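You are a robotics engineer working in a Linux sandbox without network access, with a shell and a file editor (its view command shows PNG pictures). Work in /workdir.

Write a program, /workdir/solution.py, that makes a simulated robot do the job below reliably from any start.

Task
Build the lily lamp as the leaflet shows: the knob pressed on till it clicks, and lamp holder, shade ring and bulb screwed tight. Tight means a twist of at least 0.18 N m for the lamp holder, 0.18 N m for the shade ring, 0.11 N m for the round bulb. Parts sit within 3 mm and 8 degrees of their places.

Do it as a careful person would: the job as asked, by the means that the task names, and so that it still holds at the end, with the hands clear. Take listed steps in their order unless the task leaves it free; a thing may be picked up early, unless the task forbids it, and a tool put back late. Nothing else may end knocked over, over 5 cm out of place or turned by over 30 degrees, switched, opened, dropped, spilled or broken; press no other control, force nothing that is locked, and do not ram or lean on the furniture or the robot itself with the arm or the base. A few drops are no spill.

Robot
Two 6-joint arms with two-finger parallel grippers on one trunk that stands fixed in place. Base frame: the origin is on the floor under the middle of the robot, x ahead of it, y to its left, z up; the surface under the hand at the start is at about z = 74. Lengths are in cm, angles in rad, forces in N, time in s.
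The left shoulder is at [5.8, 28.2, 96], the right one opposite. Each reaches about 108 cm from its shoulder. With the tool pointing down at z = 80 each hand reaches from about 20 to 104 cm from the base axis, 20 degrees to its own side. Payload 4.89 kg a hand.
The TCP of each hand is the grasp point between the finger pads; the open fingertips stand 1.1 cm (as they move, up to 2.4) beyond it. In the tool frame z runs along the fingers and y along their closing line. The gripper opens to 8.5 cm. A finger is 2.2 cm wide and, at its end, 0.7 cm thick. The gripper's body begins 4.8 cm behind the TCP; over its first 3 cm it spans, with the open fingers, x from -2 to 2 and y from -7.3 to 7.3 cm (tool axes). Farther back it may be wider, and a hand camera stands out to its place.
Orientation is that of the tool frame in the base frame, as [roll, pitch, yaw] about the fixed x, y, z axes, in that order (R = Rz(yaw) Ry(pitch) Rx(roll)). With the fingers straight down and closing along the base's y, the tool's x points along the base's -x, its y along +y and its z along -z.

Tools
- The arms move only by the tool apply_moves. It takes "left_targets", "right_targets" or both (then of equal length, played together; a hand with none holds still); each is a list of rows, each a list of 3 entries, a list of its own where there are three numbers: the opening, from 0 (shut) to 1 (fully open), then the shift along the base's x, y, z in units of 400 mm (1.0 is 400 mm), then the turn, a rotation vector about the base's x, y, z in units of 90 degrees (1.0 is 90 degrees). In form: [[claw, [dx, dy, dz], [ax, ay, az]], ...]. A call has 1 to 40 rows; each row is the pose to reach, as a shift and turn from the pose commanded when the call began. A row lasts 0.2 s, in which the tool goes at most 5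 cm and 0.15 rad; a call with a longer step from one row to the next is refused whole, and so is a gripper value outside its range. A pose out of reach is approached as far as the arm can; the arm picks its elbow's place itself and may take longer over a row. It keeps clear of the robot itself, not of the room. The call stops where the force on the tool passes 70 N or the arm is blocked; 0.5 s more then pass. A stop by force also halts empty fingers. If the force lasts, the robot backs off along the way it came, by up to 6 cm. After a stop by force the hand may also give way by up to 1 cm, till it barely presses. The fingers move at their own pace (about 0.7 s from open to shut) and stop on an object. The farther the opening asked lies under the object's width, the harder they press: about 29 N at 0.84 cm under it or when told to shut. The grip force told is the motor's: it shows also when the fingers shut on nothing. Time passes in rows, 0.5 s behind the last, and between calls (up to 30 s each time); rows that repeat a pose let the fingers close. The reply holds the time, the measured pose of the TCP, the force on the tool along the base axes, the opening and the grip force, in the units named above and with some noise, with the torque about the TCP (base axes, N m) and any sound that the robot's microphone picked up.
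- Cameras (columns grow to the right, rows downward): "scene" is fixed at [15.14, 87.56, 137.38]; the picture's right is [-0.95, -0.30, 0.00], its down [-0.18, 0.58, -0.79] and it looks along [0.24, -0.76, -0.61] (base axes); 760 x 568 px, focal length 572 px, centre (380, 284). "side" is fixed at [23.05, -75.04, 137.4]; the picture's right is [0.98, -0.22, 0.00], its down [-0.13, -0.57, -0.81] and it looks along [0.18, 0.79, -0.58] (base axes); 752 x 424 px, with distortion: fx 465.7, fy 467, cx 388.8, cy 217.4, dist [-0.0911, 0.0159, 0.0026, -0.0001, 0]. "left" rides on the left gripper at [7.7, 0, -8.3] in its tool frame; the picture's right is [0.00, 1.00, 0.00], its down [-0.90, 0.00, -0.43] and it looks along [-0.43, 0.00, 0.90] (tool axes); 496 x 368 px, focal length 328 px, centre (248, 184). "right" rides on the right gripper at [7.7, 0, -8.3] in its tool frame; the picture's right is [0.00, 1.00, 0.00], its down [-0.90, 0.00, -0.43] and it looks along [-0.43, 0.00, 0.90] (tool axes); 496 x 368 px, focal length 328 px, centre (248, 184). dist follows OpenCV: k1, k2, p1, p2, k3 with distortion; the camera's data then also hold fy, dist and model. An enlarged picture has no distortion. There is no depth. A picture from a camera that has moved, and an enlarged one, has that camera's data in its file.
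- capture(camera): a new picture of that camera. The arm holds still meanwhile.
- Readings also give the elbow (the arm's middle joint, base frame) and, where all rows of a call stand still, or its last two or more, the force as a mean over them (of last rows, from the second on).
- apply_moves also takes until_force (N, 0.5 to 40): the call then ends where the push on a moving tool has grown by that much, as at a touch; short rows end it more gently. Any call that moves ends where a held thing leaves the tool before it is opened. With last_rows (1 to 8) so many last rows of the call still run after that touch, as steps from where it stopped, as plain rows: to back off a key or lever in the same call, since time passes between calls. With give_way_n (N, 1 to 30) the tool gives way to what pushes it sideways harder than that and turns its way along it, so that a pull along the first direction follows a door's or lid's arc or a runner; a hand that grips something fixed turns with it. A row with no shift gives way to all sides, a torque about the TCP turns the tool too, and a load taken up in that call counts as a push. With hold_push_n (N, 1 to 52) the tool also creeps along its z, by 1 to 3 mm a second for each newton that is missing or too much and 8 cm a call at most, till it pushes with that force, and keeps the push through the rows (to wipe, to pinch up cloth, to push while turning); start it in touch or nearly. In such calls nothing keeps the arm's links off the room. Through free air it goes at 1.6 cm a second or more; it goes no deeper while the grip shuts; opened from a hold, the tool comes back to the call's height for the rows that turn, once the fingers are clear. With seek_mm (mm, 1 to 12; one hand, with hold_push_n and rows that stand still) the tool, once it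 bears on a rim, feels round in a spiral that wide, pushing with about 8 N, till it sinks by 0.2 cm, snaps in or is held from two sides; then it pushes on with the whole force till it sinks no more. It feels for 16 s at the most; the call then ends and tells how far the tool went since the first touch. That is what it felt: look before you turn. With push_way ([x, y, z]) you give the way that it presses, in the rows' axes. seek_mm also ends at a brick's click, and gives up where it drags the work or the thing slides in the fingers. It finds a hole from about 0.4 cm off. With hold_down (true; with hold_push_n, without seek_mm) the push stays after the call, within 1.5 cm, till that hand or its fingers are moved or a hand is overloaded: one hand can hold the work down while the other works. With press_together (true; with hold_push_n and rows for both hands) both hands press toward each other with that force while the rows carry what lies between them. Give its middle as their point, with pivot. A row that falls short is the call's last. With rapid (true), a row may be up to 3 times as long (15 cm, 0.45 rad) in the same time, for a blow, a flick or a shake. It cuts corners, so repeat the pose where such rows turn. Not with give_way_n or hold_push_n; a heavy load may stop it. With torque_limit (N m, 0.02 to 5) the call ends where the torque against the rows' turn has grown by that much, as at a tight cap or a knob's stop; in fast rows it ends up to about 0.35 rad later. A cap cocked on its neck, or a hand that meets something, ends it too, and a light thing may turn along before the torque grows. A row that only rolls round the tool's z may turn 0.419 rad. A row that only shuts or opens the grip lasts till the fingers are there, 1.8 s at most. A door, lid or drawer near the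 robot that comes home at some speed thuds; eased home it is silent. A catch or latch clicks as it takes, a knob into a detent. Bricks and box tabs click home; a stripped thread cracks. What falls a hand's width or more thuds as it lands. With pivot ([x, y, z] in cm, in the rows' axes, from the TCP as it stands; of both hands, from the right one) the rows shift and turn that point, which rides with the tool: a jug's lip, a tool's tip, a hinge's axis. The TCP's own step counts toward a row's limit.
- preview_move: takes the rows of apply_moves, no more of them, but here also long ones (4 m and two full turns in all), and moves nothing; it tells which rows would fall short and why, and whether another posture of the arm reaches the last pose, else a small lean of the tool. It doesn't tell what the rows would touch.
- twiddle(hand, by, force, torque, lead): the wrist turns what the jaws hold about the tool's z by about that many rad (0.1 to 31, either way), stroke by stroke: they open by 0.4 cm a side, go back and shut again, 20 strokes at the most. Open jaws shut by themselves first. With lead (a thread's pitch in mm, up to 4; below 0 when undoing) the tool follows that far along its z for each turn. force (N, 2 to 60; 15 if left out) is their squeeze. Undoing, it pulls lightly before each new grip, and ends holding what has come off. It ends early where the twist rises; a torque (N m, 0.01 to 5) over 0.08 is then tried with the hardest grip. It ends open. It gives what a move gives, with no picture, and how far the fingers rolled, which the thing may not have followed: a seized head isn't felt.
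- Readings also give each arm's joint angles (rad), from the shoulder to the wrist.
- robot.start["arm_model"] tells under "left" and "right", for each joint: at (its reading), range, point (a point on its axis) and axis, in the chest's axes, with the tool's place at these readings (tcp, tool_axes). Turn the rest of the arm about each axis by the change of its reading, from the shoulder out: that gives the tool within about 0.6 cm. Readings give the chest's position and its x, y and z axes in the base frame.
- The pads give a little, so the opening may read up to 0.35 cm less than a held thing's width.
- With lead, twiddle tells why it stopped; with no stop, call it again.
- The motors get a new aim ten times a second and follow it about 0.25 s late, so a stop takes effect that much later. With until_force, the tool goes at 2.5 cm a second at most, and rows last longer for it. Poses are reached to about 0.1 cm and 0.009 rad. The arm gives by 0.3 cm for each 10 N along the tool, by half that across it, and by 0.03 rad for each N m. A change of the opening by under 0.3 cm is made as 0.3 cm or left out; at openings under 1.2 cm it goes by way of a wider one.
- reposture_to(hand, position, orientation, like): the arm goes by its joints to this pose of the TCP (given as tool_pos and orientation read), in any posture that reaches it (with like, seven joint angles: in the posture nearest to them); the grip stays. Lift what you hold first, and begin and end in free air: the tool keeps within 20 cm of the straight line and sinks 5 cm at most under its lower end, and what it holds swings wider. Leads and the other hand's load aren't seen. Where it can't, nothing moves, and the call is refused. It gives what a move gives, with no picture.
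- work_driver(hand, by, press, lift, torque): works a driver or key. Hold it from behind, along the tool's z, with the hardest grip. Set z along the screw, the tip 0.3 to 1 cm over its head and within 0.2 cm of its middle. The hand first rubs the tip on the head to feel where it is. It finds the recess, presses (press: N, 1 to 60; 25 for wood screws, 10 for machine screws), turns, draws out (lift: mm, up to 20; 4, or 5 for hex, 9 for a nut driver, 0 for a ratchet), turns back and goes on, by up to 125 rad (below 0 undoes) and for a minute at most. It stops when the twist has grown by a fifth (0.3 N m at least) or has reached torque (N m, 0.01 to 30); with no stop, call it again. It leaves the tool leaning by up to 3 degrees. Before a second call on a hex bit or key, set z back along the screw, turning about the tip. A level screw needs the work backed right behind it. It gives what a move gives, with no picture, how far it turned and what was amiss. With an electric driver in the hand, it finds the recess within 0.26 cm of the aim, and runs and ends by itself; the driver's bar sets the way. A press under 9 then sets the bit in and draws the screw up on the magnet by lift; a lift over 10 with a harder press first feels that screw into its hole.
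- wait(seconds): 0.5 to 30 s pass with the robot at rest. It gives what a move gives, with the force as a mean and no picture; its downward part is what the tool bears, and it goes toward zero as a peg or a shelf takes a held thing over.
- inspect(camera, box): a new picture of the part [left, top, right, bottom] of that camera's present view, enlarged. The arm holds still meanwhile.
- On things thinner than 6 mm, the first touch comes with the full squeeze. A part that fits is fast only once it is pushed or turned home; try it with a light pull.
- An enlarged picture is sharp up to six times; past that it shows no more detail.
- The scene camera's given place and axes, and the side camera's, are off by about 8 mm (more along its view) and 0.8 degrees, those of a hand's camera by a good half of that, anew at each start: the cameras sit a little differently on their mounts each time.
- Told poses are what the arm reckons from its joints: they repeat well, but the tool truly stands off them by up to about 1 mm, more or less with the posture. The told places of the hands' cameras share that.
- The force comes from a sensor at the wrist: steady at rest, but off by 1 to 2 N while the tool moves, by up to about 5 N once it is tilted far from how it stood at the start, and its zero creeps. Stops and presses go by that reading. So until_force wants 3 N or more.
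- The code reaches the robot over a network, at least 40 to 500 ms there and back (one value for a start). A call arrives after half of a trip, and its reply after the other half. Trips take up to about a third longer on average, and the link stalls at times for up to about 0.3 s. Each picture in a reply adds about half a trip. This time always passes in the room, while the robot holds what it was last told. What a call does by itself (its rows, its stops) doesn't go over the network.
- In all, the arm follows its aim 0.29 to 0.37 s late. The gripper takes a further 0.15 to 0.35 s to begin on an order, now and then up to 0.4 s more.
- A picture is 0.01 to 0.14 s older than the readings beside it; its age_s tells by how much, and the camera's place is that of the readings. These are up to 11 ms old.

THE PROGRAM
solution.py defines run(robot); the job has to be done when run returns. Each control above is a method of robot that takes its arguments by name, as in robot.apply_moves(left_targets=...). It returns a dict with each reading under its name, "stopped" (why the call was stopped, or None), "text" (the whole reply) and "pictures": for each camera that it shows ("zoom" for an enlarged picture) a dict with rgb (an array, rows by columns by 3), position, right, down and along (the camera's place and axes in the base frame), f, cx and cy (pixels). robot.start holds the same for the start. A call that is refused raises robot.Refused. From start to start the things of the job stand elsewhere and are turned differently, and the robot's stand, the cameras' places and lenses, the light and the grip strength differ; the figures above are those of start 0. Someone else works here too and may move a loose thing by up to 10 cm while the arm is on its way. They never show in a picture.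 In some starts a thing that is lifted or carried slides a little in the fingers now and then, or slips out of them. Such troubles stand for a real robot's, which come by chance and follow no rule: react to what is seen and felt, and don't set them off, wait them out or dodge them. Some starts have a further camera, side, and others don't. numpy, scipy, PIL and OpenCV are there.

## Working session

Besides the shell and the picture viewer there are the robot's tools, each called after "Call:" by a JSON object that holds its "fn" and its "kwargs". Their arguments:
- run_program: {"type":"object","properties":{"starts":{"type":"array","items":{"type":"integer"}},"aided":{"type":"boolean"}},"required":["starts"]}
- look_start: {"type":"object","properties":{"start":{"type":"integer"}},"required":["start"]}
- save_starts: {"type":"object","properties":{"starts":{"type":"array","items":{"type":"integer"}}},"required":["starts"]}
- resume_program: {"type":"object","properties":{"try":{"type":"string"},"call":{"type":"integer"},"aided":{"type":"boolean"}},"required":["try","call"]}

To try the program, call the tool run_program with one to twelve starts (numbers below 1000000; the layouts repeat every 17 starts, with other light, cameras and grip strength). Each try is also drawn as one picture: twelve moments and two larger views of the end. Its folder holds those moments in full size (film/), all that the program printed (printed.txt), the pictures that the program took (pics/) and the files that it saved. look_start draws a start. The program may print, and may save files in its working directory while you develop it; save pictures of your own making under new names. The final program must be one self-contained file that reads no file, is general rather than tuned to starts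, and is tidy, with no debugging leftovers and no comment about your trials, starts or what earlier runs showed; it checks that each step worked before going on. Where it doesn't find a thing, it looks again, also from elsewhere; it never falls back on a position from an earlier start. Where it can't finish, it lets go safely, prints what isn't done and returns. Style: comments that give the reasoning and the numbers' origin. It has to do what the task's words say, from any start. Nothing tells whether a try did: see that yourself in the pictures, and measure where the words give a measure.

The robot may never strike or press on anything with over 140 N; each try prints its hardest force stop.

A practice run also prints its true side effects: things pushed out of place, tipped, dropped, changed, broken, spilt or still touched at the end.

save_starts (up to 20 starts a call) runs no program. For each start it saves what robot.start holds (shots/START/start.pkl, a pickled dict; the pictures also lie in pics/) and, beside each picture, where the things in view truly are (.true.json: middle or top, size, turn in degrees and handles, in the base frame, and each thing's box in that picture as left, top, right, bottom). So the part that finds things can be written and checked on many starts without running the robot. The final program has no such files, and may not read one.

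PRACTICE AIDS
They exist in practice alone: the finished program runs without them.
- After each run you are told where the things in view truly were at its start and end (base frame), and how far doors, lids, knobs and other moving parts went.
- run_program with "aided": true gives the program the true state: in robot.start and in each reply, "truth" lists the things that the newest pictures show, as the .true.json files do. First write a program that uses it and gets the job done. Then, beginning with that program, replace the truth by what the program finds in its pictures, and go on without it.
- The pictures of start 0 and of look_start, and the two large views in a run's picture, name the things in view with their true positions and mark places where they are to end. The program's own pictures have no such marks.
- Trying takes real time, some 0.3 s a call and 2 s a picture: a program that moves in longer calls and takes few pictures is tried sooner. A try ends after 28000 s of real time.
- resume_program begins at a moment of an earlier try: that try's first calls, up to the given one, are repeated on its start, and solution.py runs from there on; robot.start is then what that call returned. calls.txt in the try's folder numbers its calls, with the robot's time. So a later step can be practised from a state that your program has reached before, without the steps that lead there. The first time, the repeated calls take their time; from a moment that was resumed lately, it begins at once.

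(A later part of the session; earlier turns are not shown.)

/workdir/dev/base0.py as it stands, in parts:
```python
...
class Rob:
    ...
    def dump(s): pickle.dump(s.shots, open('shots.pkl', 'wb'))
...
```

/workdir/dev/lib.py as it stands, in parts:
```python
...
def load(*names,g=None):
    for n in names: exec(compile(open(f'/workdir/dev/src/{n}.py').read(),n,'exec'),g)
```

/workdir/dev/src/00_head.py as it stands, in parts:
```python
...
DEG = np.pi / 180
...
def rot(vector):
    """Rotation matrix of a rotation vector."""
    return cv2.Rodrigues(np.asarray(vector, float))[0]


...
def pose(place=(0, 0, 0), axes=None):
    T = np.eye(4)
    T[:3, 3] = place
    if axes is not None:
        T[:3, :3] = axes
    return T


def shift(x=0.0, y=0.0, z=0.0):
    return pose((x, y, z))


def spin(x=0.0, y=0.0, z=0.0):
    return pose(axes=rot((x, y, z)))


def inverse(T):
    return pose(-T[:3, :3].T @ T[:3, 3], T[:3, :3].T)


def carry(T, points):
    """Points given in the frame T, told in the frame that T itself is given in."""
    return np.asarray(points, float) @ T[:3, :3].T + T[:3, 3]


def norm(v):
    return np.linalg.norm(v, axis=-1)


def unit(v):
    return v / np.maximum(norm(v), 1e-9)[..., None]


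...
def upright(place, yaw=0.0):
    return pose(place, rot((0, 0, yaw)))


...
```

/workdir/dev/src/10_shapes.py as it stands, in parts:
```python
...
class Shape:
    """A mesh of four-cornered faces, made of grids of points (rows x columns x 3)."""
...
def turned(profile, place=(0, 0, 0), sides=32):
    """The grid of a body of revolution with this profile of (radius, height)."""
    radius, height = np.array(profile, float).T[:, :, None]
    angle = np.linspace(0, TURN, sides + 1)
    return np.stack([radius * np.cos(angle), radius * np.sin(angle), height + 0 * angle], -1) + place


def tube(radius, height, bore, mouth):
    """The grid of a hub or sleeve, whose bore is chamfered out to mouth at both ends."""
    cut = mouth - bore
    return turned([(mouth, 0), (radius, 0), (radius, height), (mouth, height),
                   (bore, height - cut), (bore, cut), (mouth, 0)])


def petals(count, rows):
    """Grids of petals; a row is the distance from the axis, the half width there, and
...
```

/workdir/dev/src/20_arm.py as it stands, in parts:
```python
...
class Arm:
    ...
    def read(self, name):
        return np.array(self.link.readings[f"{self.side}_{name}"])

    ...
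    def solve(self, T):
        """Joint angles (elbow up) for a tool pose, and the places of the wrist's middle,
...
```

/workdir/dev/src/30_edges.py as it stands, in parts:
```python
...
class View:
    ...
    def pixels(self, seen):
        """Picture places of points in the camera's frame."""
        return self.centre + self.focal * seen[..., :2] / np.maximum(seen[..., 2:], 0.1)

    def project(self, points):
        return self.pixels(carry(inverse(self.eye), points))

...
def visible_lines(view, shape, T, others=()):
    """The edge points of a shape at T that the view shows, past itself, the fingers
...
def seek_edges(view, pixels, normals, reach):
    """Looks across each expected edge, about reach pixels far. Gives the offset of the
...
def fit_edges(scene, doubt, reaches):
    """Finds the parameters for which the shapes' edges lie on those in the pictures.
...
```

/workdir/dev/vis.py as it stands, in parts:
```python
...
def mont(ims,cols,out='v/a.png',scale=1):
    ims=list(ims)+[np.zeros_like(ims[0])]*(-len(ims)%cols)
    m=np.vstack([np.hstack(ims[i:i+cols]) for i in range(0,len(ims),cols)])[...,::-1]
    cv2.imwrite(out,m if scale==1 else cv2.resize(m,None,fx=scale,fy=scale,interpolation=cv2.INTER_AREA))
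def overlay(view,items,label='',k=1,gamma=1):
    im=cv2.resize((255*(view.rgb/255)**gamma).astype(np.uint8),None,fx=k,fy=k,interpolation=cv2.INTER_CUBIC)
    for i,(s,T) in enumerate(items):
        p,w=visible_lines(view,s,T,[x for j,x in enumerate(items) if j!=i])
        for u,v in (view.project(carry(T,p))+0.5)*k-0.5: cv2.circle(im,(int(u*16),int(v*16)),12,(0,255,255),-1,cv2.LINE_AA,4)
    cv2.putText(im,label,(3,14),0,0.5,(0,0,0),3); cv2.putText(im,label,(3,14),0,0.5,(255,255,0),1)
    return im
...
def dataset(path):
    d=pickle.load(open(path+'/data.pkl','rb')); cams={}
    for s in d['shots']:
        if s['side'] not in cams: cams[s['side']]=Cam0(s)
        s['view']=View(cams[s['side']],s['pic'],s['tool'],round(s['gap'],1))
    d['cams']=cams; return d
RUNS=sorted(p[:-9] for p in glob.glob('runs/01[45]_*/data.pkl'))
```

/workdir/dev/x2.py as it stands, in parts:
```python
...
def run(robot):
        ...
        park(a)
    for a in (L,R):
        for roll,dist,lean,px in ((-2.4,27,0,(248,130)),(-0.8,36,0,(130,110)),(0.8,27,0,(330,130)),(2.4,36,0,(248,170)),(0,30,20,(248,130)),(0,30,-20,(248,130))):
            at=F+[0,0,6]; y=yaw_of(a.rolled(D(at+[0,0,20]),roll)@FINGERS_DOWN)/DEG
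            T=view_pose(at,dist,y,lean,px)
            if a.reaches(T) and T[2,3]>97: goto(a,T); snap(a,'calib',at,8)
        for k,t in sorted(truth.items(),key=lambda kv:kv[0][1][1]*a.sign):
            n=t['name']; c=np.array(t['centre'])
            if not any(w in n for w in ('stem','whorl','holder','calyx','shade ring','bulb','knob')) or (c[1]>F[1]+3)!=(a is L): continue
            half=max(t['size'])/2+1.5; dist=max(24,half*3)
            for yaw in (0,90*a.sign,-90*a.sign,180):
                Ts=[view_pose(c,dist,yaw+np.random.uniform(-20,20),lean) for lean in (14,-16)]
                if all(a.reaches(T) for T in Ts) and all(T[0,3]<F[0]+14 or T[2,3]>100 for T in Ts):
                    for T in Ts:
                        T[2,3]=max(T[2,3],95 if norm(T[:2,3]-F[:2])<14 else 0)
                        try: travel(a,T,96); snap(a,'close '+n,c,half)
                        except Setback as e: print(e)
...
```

View /workdir/v/a.png

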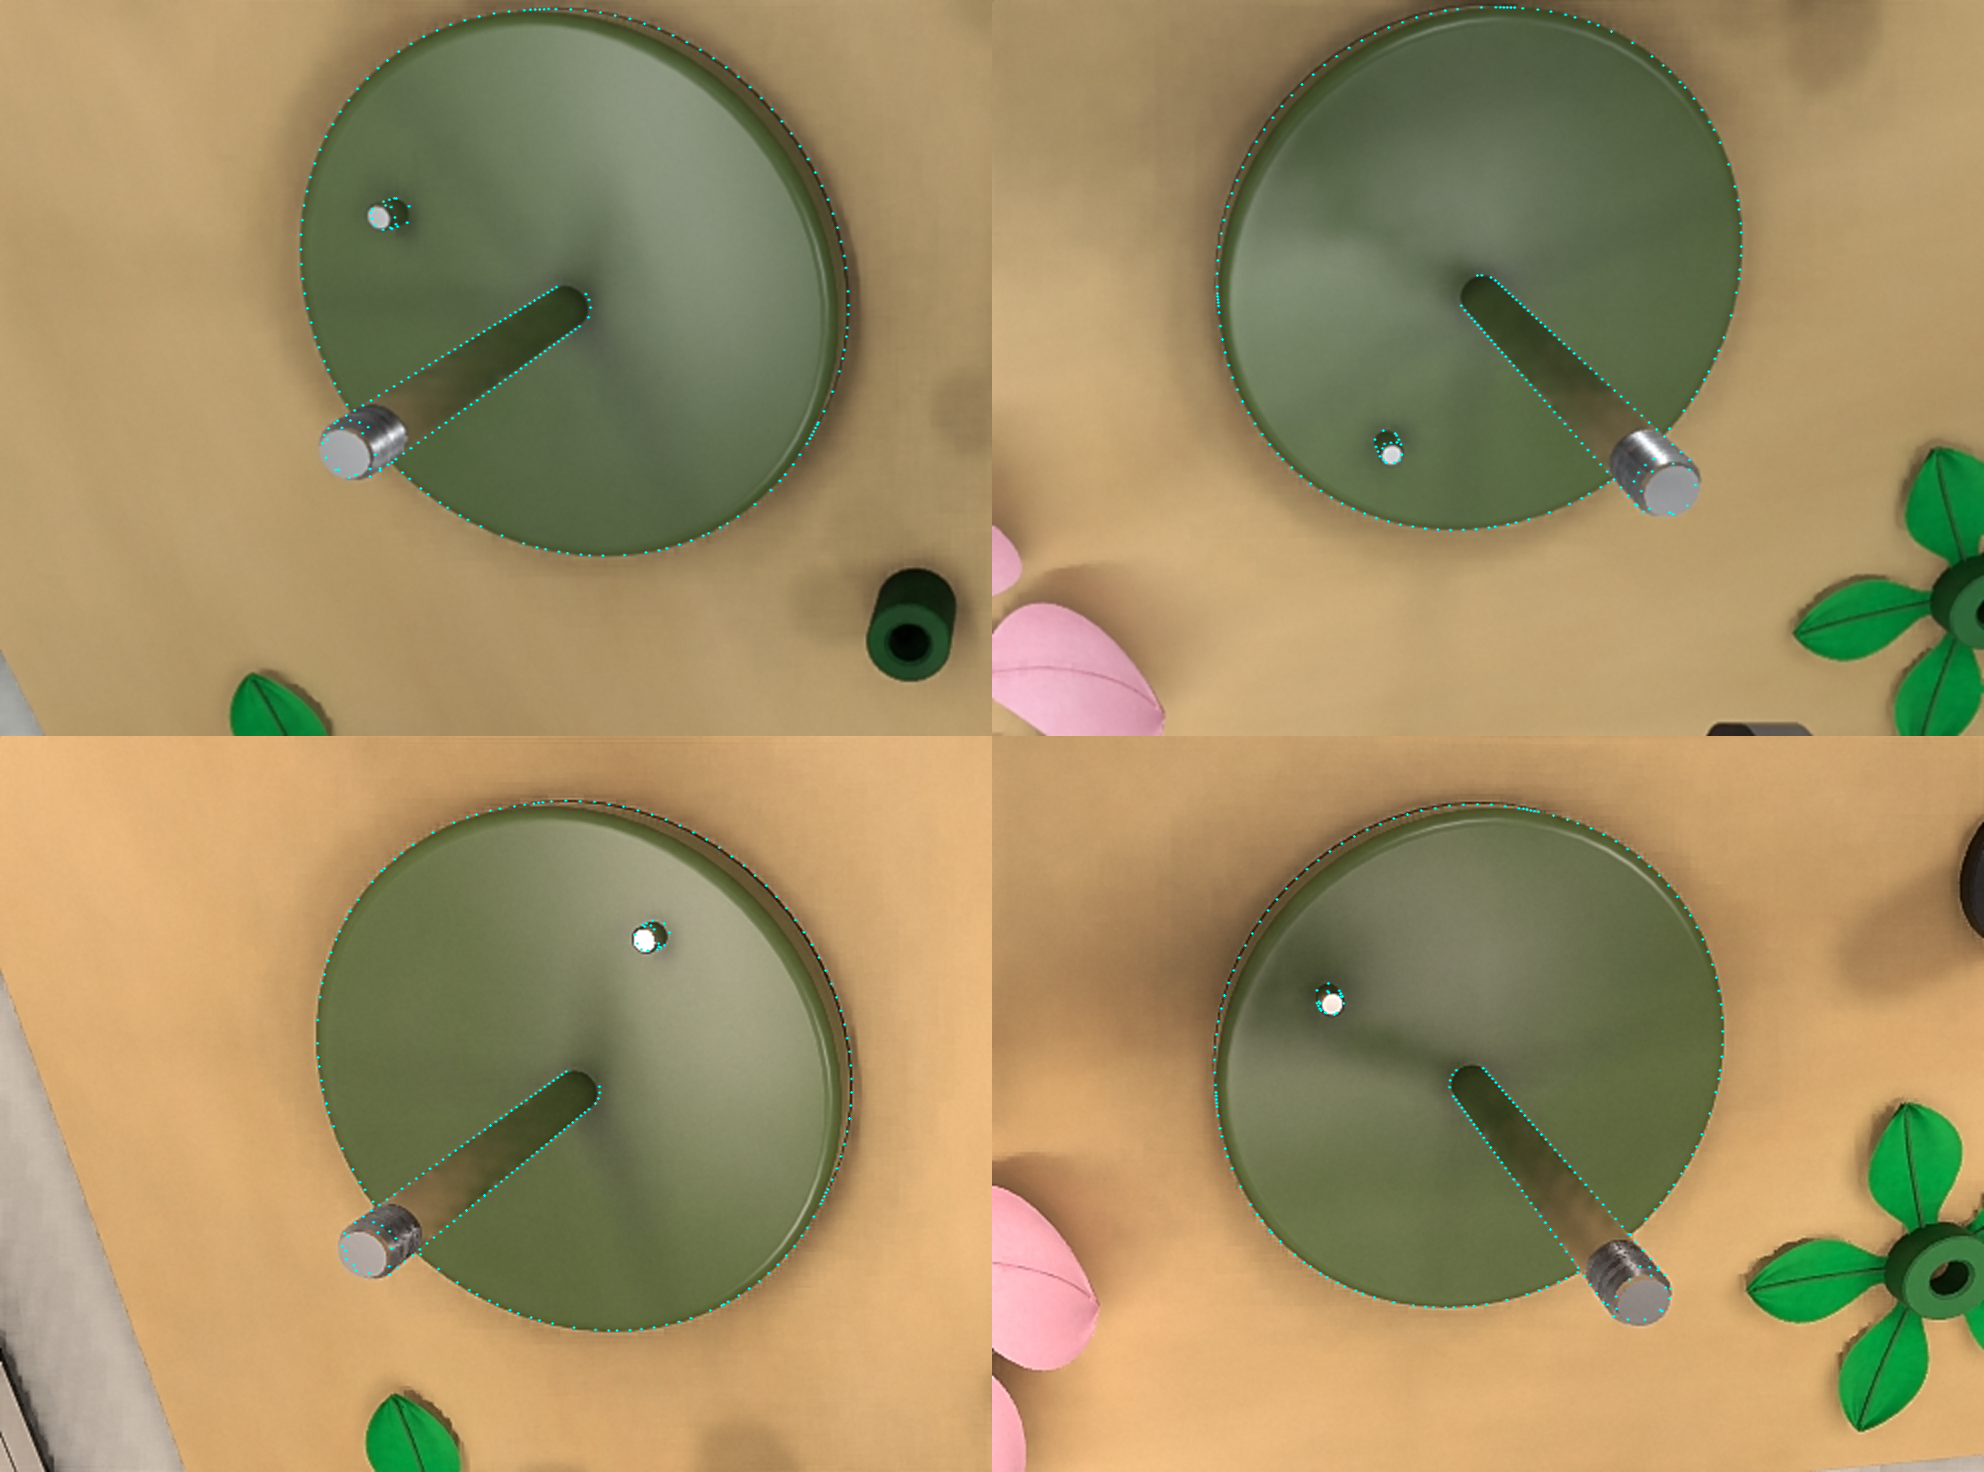

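```bash
cd /workdir && cat > dev/shapefit.py <<'E'
# offline: fit shape parameters to many views
for f in ('00_head','10_shapes','15_hand','20_arm','30_edges'): exec(open(f'dev/src/{f}.py').read())
exec(open('dev/vis.py').read())
NOM=pose([7.69,0,-8.3],Rotation.from_matrix(np.array([[0,-0.9028,-0.43],[1,0,0],[0,-0.43,0.9028]])).as_matrix())
def raw(grids): return np.vstack([g.reshape(-1,3) for g in grids])
def bundle(make,P,free,groups,reaches,iters=2,sig=0.15,quiet=False):
    """make(**P)->grids; groups: dicts with scene(x)->[(view,T)], doubt, x"""
    P0=dict(P)
    for reach in reaches:
      for it in range(iters):
        grids=make(**P); S=Shape(grids); R0=raw(grids)
        from scipy.spatial import cKDTree
        idx=cKDTree(R0).query(S.points)[1]
        dV=np.stack([(raw(make(**{**P,k:P[k]+1e-4}))-R0)[idx]/1e-4 for k in free],-1)
        A=np.eye(len(free))/sig**2*0.05; b=np.array([P0[k]-P[k] for k in free])/sig**2*0.05; keep=[]; ws=[]
        for g in groups:
            x=g['x']; n=len(x); fr=lambda x:[inverse(v.eye)@T for v,T in g['scene'](x)]
            nud=[fr(x+1e-4*e) for e in np.eye(n)]; J=[];m=[];w=[]
            for i,(v,T) in enumerate(g['scene'](x)):
                pts,ways=visible_lines(v,S,T)
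                if not len(pts): continue
                a,c=S.points[S.edges[:,0]],S.points[S.edges[:,1]]; L=norm(c-a)
                E=np.argmin(norm(pts[:,None]-a)+norm(pts[:,None]-c)-L,1); sh=norm(pts-a[E])/L[E]
                dP=dV[S.edges[E,0]]*(1-sh)[:,None,None]+dV[S.edges[E,1]]*sh[:,None,None]
                M=inverse(v.eye)@T; seen=carry(M,pts); px=v.pixels(seen); nr=unit(v.pixels(carry(M,pts+0.01*ways))-px)[:,::-1]*[1,-1]
                wide=max(1,reach*v.focal/seen[:,2].mean()); miss,good=seek_edges(v,px,nr,wide)
                Jl=[((v.pixels(carry(N[i],pts))-px)*nr).sum(1)/1e-4 for N in nud]
                Jg=[((v.pixels(carry(M,pts+1e-4*dP[...,k]))-px)*nr).sum(1)/1e-4 for k in range(len(free))]
                J.append(np.stack(Jl+Jg,1)); m.append(miss); w.append(good/wide**2); ws.append(good)
            if not J: continue
            J=np.vstack(J); m=np.hstack(m); w=np.hstack(w); H=J.T@(J*w[:,None]); r=J.T@(w*m); D=np.asarray(g['doubt'],float)**-2
            Hll=H[:n,:n]+np.diag(D); rl=r[:n]-x*D; K=np.linalg.solve(Hll,H[:n,n:]); k0=np.linalg.solve(Hll,rl)
            A+=H[n:,n:]-H[n:,:n]@K; b+=r[n:]-H[n:,:n]@k0; keep.append((g,K,k0))
        d=np.linalg.solve(A,b); d=np.clip(d,-2*reach,2*reach)
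        for k,dk in zip(free,d): P[k]+=dk
        for g,K,k0 in keep: g['x']=g['x']+k0-K@d
      if not quiet: print(reach,'w %.3f'%np.hstack(ws).mean(),' '.join(f'{k}={P[k]:.3f}' for k in free),flush=True)
    return P
def foot_grids(R,H,rr,rod,top,tipr,sx,sy,sr,sh,st,cb,ch):
    disc=[(0,0),(R-cb,0),(R,0.1)]+[(R-rr+rr*np.cos(a),H-rr+rr*np.sin(a)) for a in np.linspace(0,np.pi/2,5)]+[(0,H)]
    return [turned(disc,sides=64),turned([(rod,H),(rod,top-ch),(tipr,top),(0,top)],sides=16),turned([(sr,H),(sr,H+sh-0.04),(st,H+sh),(0,H+sh)],(sx,sy,0),16)]
if __name__=='__main__':
    groups=[]
    for r in RUNS:
        d=dataset(r); t=[t for t in d['truth'] if t['name']=='lamp foot'][0]; T0=upright([*t['centre'][:2],74.9],t['yaw']*DEG)
        for side in d['cams']:
            V=[s['view'] for s in d['shots'] if s['side']==side and s['tag']=='calib']
            def scene(x,cam=d['cams'][side],V=V,T0=T0):
                cam.mount=NOM@pose(x[:3],rot(x[3:6])); T=shift(x[6],x[7],x[9])@T0@spin(z=x[8]); return [(v,T) for v in V]
            groups.append(dict(scene=scene,doubt=[.5]*3+[.01]*3+[1,1,.003,0.01],x=np.zeros(10),key=(r,side)))
    P=dict(R=6.4,H=2.2,rr=0.3,rod=0.5,top=15.0,tipr=0.4,sx=3.4,sy=-2.6,sr=0.3,sh=0.9,st=0.26,cb=0.1,ch=0.1)
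    bundle(foot_grids,P,['sx'],groups,[0.6,0.3,0.15,0.07],sig=1e-4)
    bundle(foot_grids,P,['R','rr','rod','top','tipr','sx','sy','sr','sh','st'],groups,[0.06,0.04,0.03,0.03])
    X=np.array([g['x'] for g in groups]); print(X.mean(0),X.std(0))
    pickle.dump({g['key']:NOM@pose(g['x'][:3],rot(g['x'][3:6])) for g in groups},open('dev/mounts.pkl','wb'))
E
time python3 dev/shapefit.py
```

```text
0.6 w 0.841 sx=3.400
0.3 w 0.833 sx=3.400
0.15 w 0.775 sx=3.400
0.07 w 0.725 sx=3.400
0.06 w 0.729 R=6.384 rr=0.355 rod=0.484 top=14.971 tipr=0.409 sx=3.406 sy=-2.596 sr=0.267 sh=1.022 st=0.247
0.04 w 0.708 R=6.375 rr=0.355 rod=0.483 top=14.961 tipr=0.408 sx=3.403 sy=-2.596 sr=0.265 sh=0.993 st=0.248
0.03 w 0.709 R=6.370 rr=0.353 rod=0.483 top=14.958 tipr=0.407 sx=3.402 sy=-2.596 sr=0.264 sh=0.986 st=0.248
0.03 w 0.709 R=6.368 rr=0.350 rod=0.483 top=14.957 tipr=0.407 sx=3.400 sy=-2.597 sr=0.263 sh=0.987 st=0.247
[-0.07   0.085  0.058 -0.001 -0.001 -0.    -0.004 -0.011  0.     0.001] [0.273 0.266 0.439 0.005 0.005 0.005 0.039 0.03  0.002 0.014]
real	0m44.186s
user	1m24.442s
sys	0m0.882s
```

```bash
cd /workdir && cat > dev/partfit.py <<'E'
import sys
exec(open('dev/shapefit.py').read().split("if __name__")[0])
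MO=pickle.load(open('dev/mounts.pkl','rb'))
NAMES={'stem sleeve':'sleeve','stem leaf':'leaf','green star calyx':'calyx','large petal whorl':'large','medium petal whorl':'medium','small petal whorl':'small','lamp holder':'holder','shade ring':'ring','round bulb':'bulb','dimmer knob':'knob','lamp foot':'foot'}
def truth_pose(t):
    k=NAMES[t['name']]; c=np.array(t['centre'],float); y=t['yaw']*DEG; h=t['size'][2]
    if k=='bulb': R=rot((0,0,y))@rot((0,-t['tilt']*DEG,0))
    elif k=='sleeve' and t['tilt']>80: R=rot((0,0,y))@rot((np.pi/2,0,0))
    else: R=rot((0,0,y))
    return pose(c-R@[{'leaf':4.05,'calyx':0.52}.get(k,0),0,h/2],R)
def instances(kinds=None):
    out=[]
    for r in RUNS:
        d=dataset(r)
        for side,c in d['cams'].items(): c.mount=MO[r,side]
        last=None
        for s in d['shots']:
            if not s['tag'].startswith('close') or (kinds and NAMES[s['tag'][6:]] not in kinds): continue
            v=s['view']; c=[t for t in s['truth'] if t['name']==s['tag'][6:]]
            if not c: continue
            t=min(c,key=lambda t:norm(v.project(np.array(t['centre']))-v.size/2))
            if last and last['t']['name']==t['name'] and norm(np.subtract(last['t']['centre'],t['centre']))<1: last['views'].append(v)
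            else: last=dict(t=t,views=[v],kind=NAMES[t['name']],run=r,T=truth_pose(t)); out.append(last)
    return out
U=np.array([0,.06,.12,.2,.3,.42,.55,.68,.8,.89,.96,1])
def petal_rows(P):
    r=P['hr']-0.1+(P['R']-P['hr']+0.1)*U
    rib=P['z0']+P['z1']*U+P['z2']*U**2+P['z3']*U**3+P['z5']*U**6
    w=np.array([P[f'w{i}'] for i in range(11)]+[0.03])
    return np.stack([r,w,rib+w*(P['c0']+P['c1']*U)+w*w*P['c2'],rib],1)
def petal_make(n):
    def make(**P):
        g=petals(n,petal_rows(P))
        return [tube(P['hr'],P['hh'],P['bore'],P['mouth'])]+[h for x in g for h in (x[:,:3],x[:,2:]+[0,0,1e-3])]
    return make
def pet(hr,bore,mouth,R,W,neck,z):
    w=W*np.interp(U,[0,.08,.15,.3,.45,.6,.75,.9,1],[0,0,.2,.68,.95,1,.85,.45,0]); w=np.maximum(w,neck)
    return dict(hr=hr,hh=1.2,bore=bore,mouth=mouth,R=R,z0=0.15,z1=z[0],z2=z[1],z3=0,z5=0,c0=0.15,c1=0,c2=0,**{f'w{i}':w[i] for i in range(11)})
def sleeve(r,h,bore,mouth): return [tube(r,h,bore,mouth)]
def knob(r,r2,rt,h,h1,h2,bore,mouth): return [turned([(0,1.0),(bore,1.0),(bore,0.1),(mouth,0),(r2-0.05,0),(r,0.1),(r,h1),(r2,h1+0.02),(r2-0.01,h2),(rt,h),(0,h)])]
def holder(rf,hf,r,rt,h,bore,mouth,ht): return [turned([(0,1.0),(0.45,1.0),(0.45,0.12),(0.57,0),(rf,0),(rf,hf),(r,hf),(r,ht),(r,h-0.08),(rt,h),(mouth,h),(bore,h-0.12),(bore,h-1.4),(0,h-1.4)])]
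def bulb(r0,rc,hc,rn,rn2,hn,G,zc,a0,r3,h3):
    return [turned([(0,0),(r0,0),(rc,0.2),(rc,hc),(rn,hc+0.01),(rn2,hn),(r3,h3)]+[(G*np.cos(a),zc+G*np.sin(a)) for a in np.linspace(a0,np.pi/2,10)])]
MODELS=dict(
 sleeve=(sleeve,dict(r=1.1,h=2.8,bore=0.54,mouth=0.65),None),
 ring=(sleeve,dict(r=2.07,h=1.2,bore=1.37,mouth=1.48),None),
 knob=(knob,dict(r=1.1,r2=1.06,rt=0.97,h=1.6,h1=1.1,h2=1.4,bore=0.28,mouth=0.4),['r','r2','rt','h','h1','h2']),
 holder=(holder,dict(rf=2.1,hf=0.55,r=1.32,rt=1.25,h=4.9,bore=0.7,mouth=0.82,ht=3.1),['rf','hf','r','rt','h','bore','mouth']),
 bulb=(bulb,dict(r0=0.45,rc=0.66,hc=1.2,rn=0.82,rn2=0.95,hn=2.1,G=2.05,zc=4.55,a0=-0.5,r3=1.4,h3=2.85),['r0','rc','hc','rn','rn2','hn','G','zc','r3']),
 leaf=(petal_make(1),pet(1.2,0.54,0.65,9.3,2.2,0.35,(4.2,-2.0)),None),
 calyx=(petal_make(5),pet(1.3,0.54,0.65,5.42,1.25,0.35,(0.6,0)),None),
 large=(petal_make(6),pet(2.04,1.42,1.55,10.25,2.8,0.4,(1.8,1.8)),None),
 medium=(petal_make(6),pet(2.04,1.42,1.55,8.65,2.55,0.4,(1.8,2.4)),None),
 small=(petal_make(6),pet(2.04,1.42,1.55,7.05,2.3,0.4,(1.5,3.1)),None))
if __name__=='__main__':
    try: FIT=pickle.load(open('dev/fit.pkl','rb'))
    except: FIT={}
    ALL=instances(sys.argv[1:]); ims=[]
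    for kind in sys.argv[1:]:
        make,P,free=MODELS[kind]; P=dict(P); free=free or list(P); groups=[]
        for I in [I for I in ALL if I['kind']==kind and (I['t']['tilt']==0 or kind=='bulb' or I['t']['tilt']==90)][:14]:
            T0=I['T']
            if I['t']['tilt']==0: T0[2,3]=74.9 if T0[2,3]>74.5 else 74.0
            fr=I['t']['tilt']>0
            groups.append(dict(scene=lambda x,I=I,T0=T0:[(v,shift(*x[:3])@T0@spin(*x[3:])) for v in I['views']],doubt=[.1,.1,.1 if fr else .01,.02 if fr else 1e-4,.02 if fr else 1e-4,.01],x=np.zeros(6),I=I))
        print(kind,len(groups))
        if 'w0' in P:
            bundle(make,P,[k for k in free if k not in('hr','hh','bore','mouth','z3','z5','c1','c2')],groups,[0.3,0.15,0.08],quiet=True,sig=0.3)
            bundle(make,P,free,groups,[0.05,0.05,0.03],quiet=True,sig=0.3)
        else: bundle(make,P,free,groups,[0.06,0.04,0.03],quiet=True)
        bundle(make,P,free,groups,[0.025]); X=np.array([g['x'] for g in groups]); print(X.mean(0),X.std(0))
        if 'w0' in P: print(np.round(petal_rows(P),2).tolist())
        FIT[kind]=P; S=Shape(make(**P))
        ims+=[overlay(v,[(S,T)],kind,gamma=0.6 if kind in('ring','holder','sleeve') else 1) for v,T in groups[2]['scene'](groups[2]['x'])]
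    pickle.dump(FIT,open('dev/fit.pkl','wb')); mont(ims,4)
E
export OMP_NUM_THREADS=1; time python3 dev/partfit.py sleeve ring knob holder bulb leaf calyx large medium small
```

```text
sleeve 14
0.025 w 0.704 r=1.089 h=2.763 bore=0.533 mouth=0.634
[ 0.009 -0.005  0.012  0.    -0.001 -0.   ] [0.038 0.035 0.018 0.003 0.002 0.002]
ring 8
0.025 w 0.650 r=2.097 h=1.080 bore=1.464 mouth=1.470
[ 0.006  0.     0.033 -0.    -0.    -0.001] [0.042 0.03  0.019 0.    0.    0.002]
knob 9
0.025 w 0.666 r=1.109 r2=1.055 rt=1.006 h=1.591 h1=1.020 h2=1.495
[-0.018 -0.005 -0.006  0.    -0.     0.   ] [0.032 0.021 0.01  0.    0.    0.001]
holder 10
0.025 w 0.707 rf=2.091 hf=0.546 r=1.362 rt=1.301 h=4.921 bore=0.720 mouth=0.820
[-0.003 -0.008  0.008  0.     0.    -0.001] [0.022 0.036 0.025 0.    0.    0.002]
bulb 10
0.025 w 0.038 r0=0.414 rc=0.679 hc=1.244 rn=0.836 rn2=0.922 hn=1.982 G=2.086 zc=4.451 r3=1.406
[ 0.022 -0.    -0.009  0.004 -0.002  0.   ] [0.02  0.028 0.027 0.014 0.003 0.   ]
leaf 14
0.025 w 0.645 hr=1.183 hh=1.128 bore=0.518 mouth=0.633 R=9.261 z0=0.406 z1=4.251 z2=-2.075 z3=-0.620 z5=0.286 c0=-0.361 c1=0.442 c2=0.126 w0=0.416 w1=0.388 w2=0.563 w3=1.045 w4=1.609 w5=2.075 w6=2.256 w7=2.062 w8=1.584 w9=1.036 w10=0.481
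[ 0.008  0.003 -0.01   0.     0.    -0.001] [0.039 0.053 0.01  0.    0.    0.006]
[[1.08, 0.42, 0.28, 0.41], [1.57, 0.39, 0.54, 0.65], [2.06, 0.56, 0.75, 0.89], [2.72, 1.05, 1.02, 1.17], [3.54, 1.61, 1.44, 1.48], [4.52, 2.07, 1.96, 1.78], [5.58, 2.26, 2.4, 2.02], [6.64, 2.06, 2.58, 2.17], [7.63, 1.58, 2.54, 2.24], [8.36, 1.04, 2.42, 2.25], [8.93, 0.48, 2.31, 2.25], [9.26, 0.03, 2.25, 2.25]]
calyx 8
0.025 w 0.640 hr=1.291 hh=1.157 bore=0.529 mouth=0.635 R=5.362 z0=0.295 z1=0.970 z2=-0.938 z3=0.620 z5=-0.620 c0=-0.474 c1=0.110 c2=0.279 w0=0.423 w1=0.388 w2=0.478 w3=0.697 w4=0.955 w5=1.181 w6=1.251 w7=1.142 w8=0.890 w9=0.599 w10=0.293
[-0.006 -0.031  0.01   0.     0.     0.003] [0.034 0.042 0.007 0.    0.    0.004]
[[1.19, 0.42, 0.14, 0.29], [1.44, 0.39, 0.21, 0.35], [1.69, 0.48, 0.24, 0.4], [2.03, 0.7, 0.28, 0.46], [2.44, 0.95, 0.35, 0.52], [2.94, 1.18, 0.46, 0.58], [3.48, 1.25, 0.55, 0.63], [4.03, 1.14, 0.56, 0.65], [4.53, 0.89, 0.5, 0.63], [4.9, 0.6, 0.42, 0.54], [5.19, 0.29, 0.34, 0.42], [5.36, 0.03, 0.32, 0.33]]
large 10
0.025 w 0.572 hr=2.051 hh=1.138 bore=1.425 mouth=1.427 R=10.179 z0=0.284 z1=0.182 z2=2.652 z3=0.524 z5=0.148 c0=-0.029 c1=0.111 c2=0.061 w0=0.568 w1=0.525 w2=0.727 w3=1.345 w4=2.203 w5=2.931 w6=3.191 w7=2.991 w8=2.407 w9=1.670 w10=0.803
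[ 0.015  0.001 -0.038  0.     0.     0.002] [0.042 0.043 0.011 0.    0.    0.003]
[[1.95, 0.57, 0.29, 0.28], [2.44, 0.52, 0.31, 0.3], [2.94, 0.73, 0.36, 0.34], [3.6, 1.34, 0.53, 0.43], [4.42, 2.2, 0.89, 0.59], [5.41, 2.93, 1.44, 0.87], [6.48, 3.19, 2.0, 1.28], [7.55, 2.99, 2.49, 1.81], [8.53, 2.41, 2.93, 2.43], [9.27, 1.67, 3.27, 2.99], [9.85, 0.8, 3.58, 3.48], [10.18, 0.03, 3.79, 3.79]]
medium 9
0.025 w 0.558 hr=2.051 hh=1.060 bore=1.460 mouth=1.465 R=8.622 z0=0.202 z1=-0.500 z2=3.900 z3=0.102 z5=0.620 c0=0.069 c1=0.135 c2=0.045 w0=0.576 w1=0.549 w2=0.651 w3=1.071 w4=1.733 w5=2.386 w6=2.773 w7=2.753 w8=2.305 w9=1.661 w10=0.837
[-0.    -0.012 -0.031  0.    -0.     0.003] [0.033 0.026 0.022 0.    0.    0.003]
[[1.95, 0.58, 0.26, 0.2], [2.35, 0.55, 0.24, 0.19], [2.75, 0.65, 0.27, 0.2], [3.29, 1.07, 0.41, 0.26], [3.95, 1.73, 0.73, 0.41], [4.75, 2.39, 1.24, 0.69], [5.62, 2.77, 1.88, 1.14], [6.49, 2.75, 2.54, 1.76], [7.29, 2.31, 3.16, 2.51], [7.89, 1.66, 3.66, 3.23], [8.36, 0.84, 4.09, 3.89], [8.62, 0.03, 4.33, 4.32]]
small 9
0.025 w 0.368 hr=2.054 hh=1.092 bore=1.455 mouth=1.460 R=7.002 z0=0.410 z1=-1.240 z2=4.600 z3=0.620 z5=0.612 c0=-0.202 c1=0.500 c2=0.172 w0=0.577 w1=0.544 w2=0.578 w3=0.784 w4=1.219 w5=1.761 w6=2.185 w7=2.341 w8=2.043 w9=1.969 w10=1.162
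[-0.011 -0.007 -0.004  0.     0.    -0.004] [0.017 0.02  0.008 0.    0.    0.004]
[[1.95, 0.58, 0.35, 0.41], [2.26, 0.54, 0.31, 0.35], [2.56, 0.58, 0.3, 0.33], [2.96, 0.78, 0.38, 0.35], [3.47, 1.22, 0.66, 0.47], [4.07, 1.76, 1.3, 0.75], [4.73, 2.19, 2.22, 1.24], [5.39, 2.34, 3.22, 1.95], [5.99, 2.04, 3.96, 2.84], [6.45, 1.97, 4.84, 3.69], [6.8, 1.16, 5.04, 4.49], [7.0, 0.03, 5.01, 5.0]]
real	1m21.858s
user	1m19.663s
sys	0m1.565s
```

View /workdir/v/a.png

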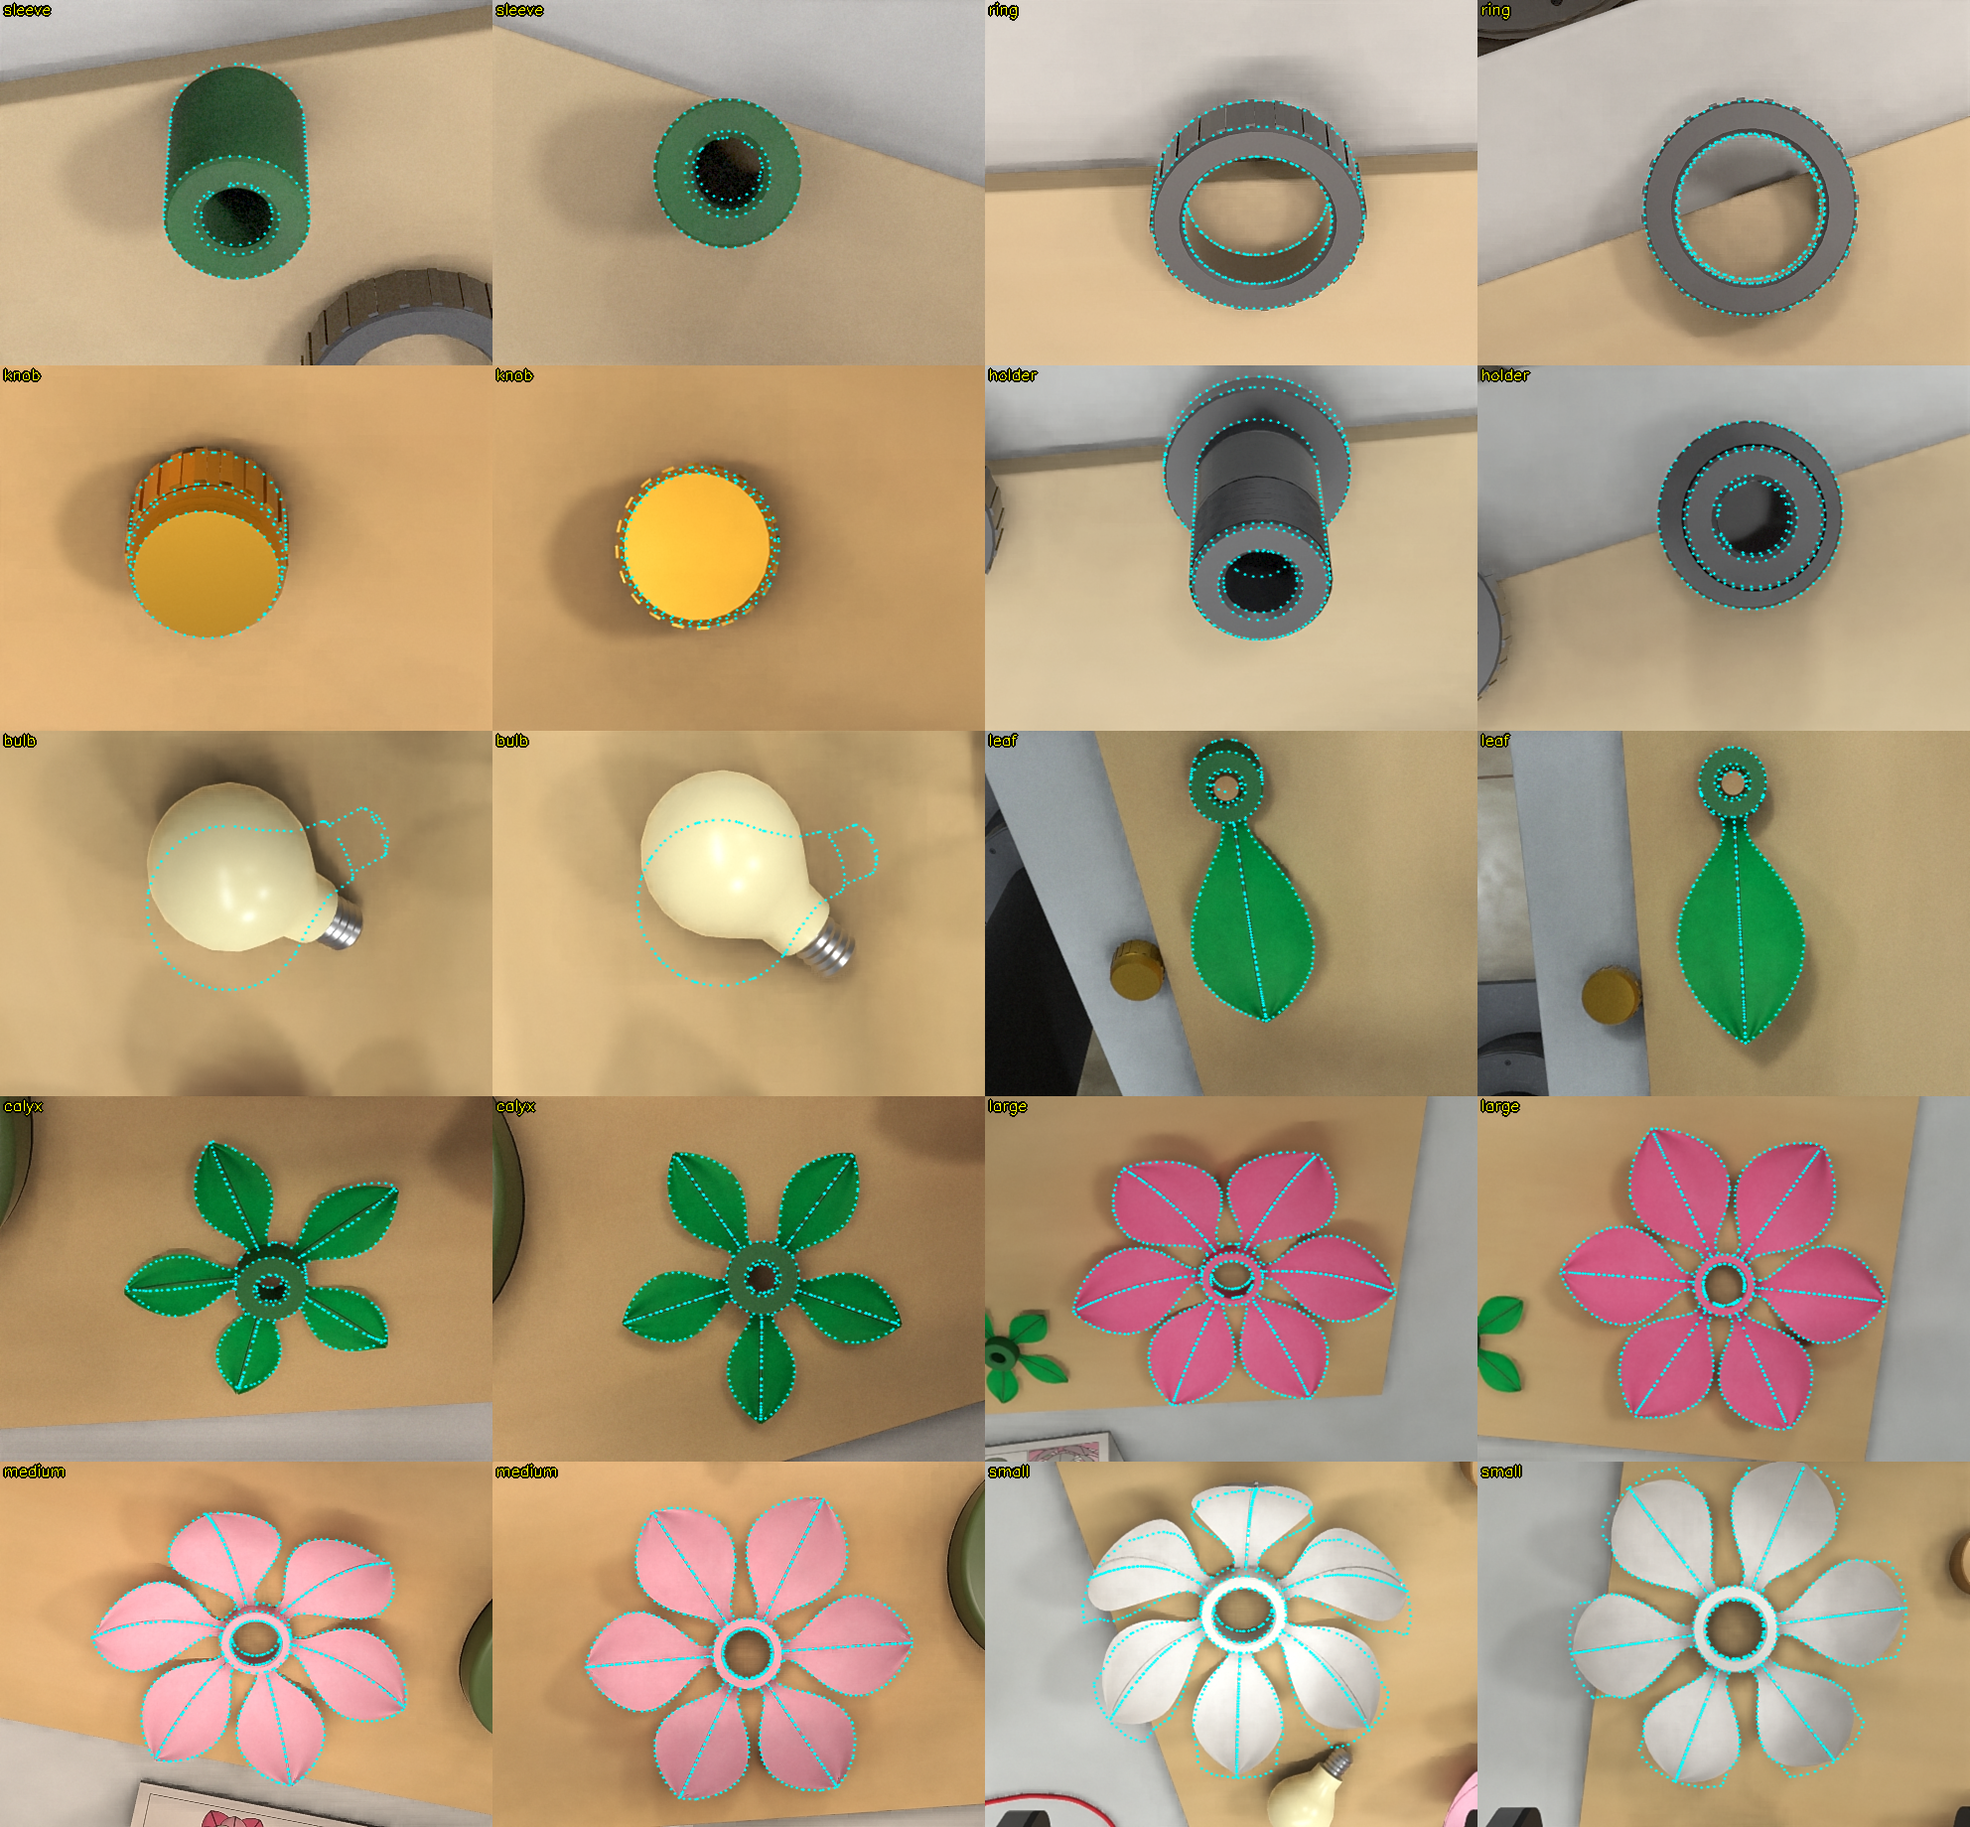

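```bash
cd /workdir && cat > dev/partfit2.py <<'E'
exec(open('dev/partfit.py').read().split("if __name__=='__main__':\n    try")[0])
FIT=pickle.load(open('dev/fit.pkl','rb')); ims=[]
ALL=instances(['bulb','ring','small','medium','large','calyx'])
for kind in ['bulb','ring','small','medium','large','calyx']:
    make,P,free=MODELS[kind]; free=free or list(P); P=dict(FIT[kind] if kind!='bulb' else P); groups=[]
    if kind=='small':
        P=dict(FIT['medium']); P.update(R=7.02,z1=-0.9,z2=3.6,z3=0.5,z5=1.2); P.update({f'w{i}':w for i,w in enumerate([.58,.54,.58,.78,1.2,1.72,2.1,2.2,2.0,1.55,0.9])})
    for I in [I for I in ALL if I['kind']==kind and (I['t']['tilt']==0 or kind=='bulb')][:14]:
        T0=I['T']; fr=kind=='bulb'
        if fr:
            S=Shape(make(**P)); best=[]
            for az in np.arange(0,360,20)*DEG:
                R=rot((0,0,az))@rot((0,-I['t']['tilt']*DEG,0)); T=pose(I['t']['centre']-R@[0,0,3.3],R)
                sc=lambda x:[(v,S,shift(*x[:3])@T@spin(*x[3:]),()) for v in I['views']]
                x,w=fit_edges(sc,[.1,.1,.1,.1,.1,.001],[.3,.1,.04]); best.append((w.mean(),az,sc(x)[0][2]))
            T0=max(best,key=lambda b:b[0])[2]
        else: T0[2,3]=74.9 if T0[2,3]>74.5 else 74.0
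        groups.append(dict(scene=lambda x,I=I,T0=T0:[(v,shift(*x[:3])@T0@spin(*x[3:])) for v in I['views']],doubt=[.1,.1,.1 if fr else .01,.02 if fr else 1e-4,.02 if fr else 1e-4,.01],x=np.zeros(6),I=I))
    print(kind,len(groups))
    if 'w0' in P:
        if kind!='calyx': P.update(hr=2.05,hh=1.17,bore=1.39,mouth=1.52)
        bundle(make,P,[k for k in free if k not in('hr','hh','bore','mouth')],groups,[0.2,0.2,0.15,0.1,0.1,0.06,0.06,0.04] if kind=='small' else [0.06]*5+[0.04],quiet=True,sig=0.5)
    elif kind=='ring':
        P.update(r=2.08,h=1.18,bore=1.39,mouth=1.52); bundle(make,P,['r'],groups,[0.05,0.03],quiet=True)
    else: bundle(make,P,free,groups,[0.06,0.04,0.03],quiet=True)
    bundle(make,P,free,groups,[0.02],iters=3); X=np.array([g['x'] for g in groups]); print(X.mean(0),X.std(0))
    if 'w0' in P: print(np.round(petal_rows(P),2).tolist())
    FIT[kind]=P; S=Shape(make(**P))
    if kind in('bulb','ring','small','calyx'): ims+=[overlay(v,[(S,T)],kind,gamma=0.6 if kind in('ring','holder','sleeve') else 1) for v,T in groups[2]['scene'](groups[2]['x'])]
pickle.dump(FIT,open('dev/fit2.pkl','wb')); mont(ims,4)
E
export OMP_NUM_THREADS=1; time python3 dev/partfit2.py
```

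```text
bulb 10
0.02 w 0.587 r0=0.529 rc=0.668 hc=1.133 rn=0.852 rn2=0.986 hn=2.324 G=2.055 zc=4.496 r3=1.359
[ 0.009  0.003  0.061 -0.001 -0.011  0.001] [0.025 0.026 0.024 0.006 0.006 0.002]
ring 8
0.02 w 0.428 r=2.078 h=1.184 bore=1.417 mouth=1.520
[ 0.004 -0.     0.003  0.    -0.    -0.001] [0.02  0.011 0.011 0.    0.    0.004]
small 9
0.02 w 0.537 hr=2.055 hh=1.083 bore=1.455 mouth=1.456 R=7.102 z0=0.299 z1=-0.132 z2=0.237 z3=1.848 z5=2.104 c0=-0.084 c1=0.488 c2=0.047 w0=0.578 w1=0.539 w2=0.586 w3=0.799 w4=1.241 w5=1.774 w6=2.199 w7=2.432 w8=2.224 w9=1.687 w10=0.891
[ 0.    -0.     0.037 -0.     0.    -0.004] [0.019 0.021 0.011 0.    0.    0.004]
[[1.95, 0.58, 0.27, 0.3], [2.26, 0.54, 0.28, 0.29], [2.57, 0.59, 0.29, 0.29], [2.98, 0.8, 0.34, 0.3], [3.5, 1.24, 0.48, 0.33], [4.12, 1.77, 0.8, 0.43], [4.79, 2.2, 1.3, 0.66], [5.46, 2.43, 1.99, 1.11], [6.07, 2.22, 2.75, 1.84], [6.54, 1.69, 3.44, 2.72], [6.9, 0.89, 4.05, 3.67], [7.1, 0.03, 4.37, 4.36]]
medium 9
0.02 w 0.570 hr=2.052 hh=1.063 bore=1.459 mouth=1.465 R=8.613 z0=0.287 z1=-0.463 z2=2.923 z3=0.438 z5=1.269 c0=-0.047 c1=0.192 c2=0.075 w0=0.586 w1=0.547 w2=0.649 w3=1.070 w4=1.731 w5=2.385 w6=2.772 w7=2.754 w8=2.316 w9=1.676 w10=0.857
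[ 0.006 -0.009 -0.003  0.    -0.     0.003] [0.034 0.027 0.027 0.    0.    0.003]
[[1.95, 0.59, 0.29, 0.29], [2.35, 0.55, 0.27, 0.27], [2.75, 0.65, 0.29, 0.27], [3.28, 1.07, 0.39, 0.32], [3.95, 1.73, 0.67, 0.42], [4.75, 2.39, 1.16, 0.65], [5.62, 2.77, 1.77, 1.02], [6.48, 2.75, 2.39, 1.59], [7.28, 2.32, 3.0, 2.34], [7.88, 1.68, 3.55, 3.13], [8.35, 0.86, 4.09, 3.92], [8.61, 0.03, 4.46, 4.45]]
large 10
0.02 w 0.604 hr=2.053 hh=1.128 bore=1.428 mouth=1.429 R=10.193 z0=0.274 z1=0.398 z2=1.179 z3=2.004 z5=-0.339 c0=-0.046 c1=0.089 c2=0.070 w0=0.572 w1=0.525 w2=0.728 w3=1.346 w4=2.210 w5=2.931 w6=3.192 w7=2.987 w8=2.407 w9=1.669 w10=0.810
[0.026 0.001 0.007 0.    0.    0.002] [0.043 0.044 0.012 0.    0.    0.003]
[[1.95, 0.57, 0.27, 0.27], [2.45, 0.52, 0.3, 0.3], [2.94, 0.73, 0.35, 0.34], [3.6, 1.35, 0.51, 0.42], [4.42, 2.21, 0.85, 0.55], [5.41, 2.93, 1.37, 0.8], [6.48, 3.19, 1.9, 1.17], [7.56, 2.99, 2.36, 1.69], [8.54, 2.41, 2.75, 2.28], [9.29, 1.67, 3.06, 2.81], [9.86, 0.81, 3.33, 3.25], [10.19, 0.03, 3.52, 3.52]]
calyx 8
0.02 w 0.607 hr=1.292 hh=1.148 bore=0.529 mouth=0.635 R=5.290 z0=0.248 z1=1.295 z2=-2.348 z3=2.100 z5=-2.100 c0=-0.352 c1=0.565 c2=0.003 w0=0.420 w1=0.390 w2=0.475 w3=0.689 w4=0.941 w5=1.172 w6=1.254 w7=1.160 w8=0.936 w9=0.717 w10=0.546
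[ 0.001 -0.033  0.01   0.     0.     0.001] [0.03  0.043 0.009 0.    0.    0.003]
[[1.19, 0.42, 0.1, 0.25], [1.44, 0.39, 0.19, 0.32], [1.68, 0.47, 0.24, 0.37], [2.01, 0.69, 0.27, 0.43], [2.42, 0.94, 0.31, 0.48], [2.91, 1.17, 0.39, 0.52], [3.45, 1.25, 0.49, 0.54], [3.98, 1.16, 0.54, 0.5], [4.47, 0.94, 0.4, 0.31], [4.84, 0.72, 0.09, -0.02], [5.13, 0.55, -0.35, -0.46], [5.29, 0.03, -0.8, -0.8]]
real	1m20.188s
user	1m18.804s
sys	0m0.766s
```

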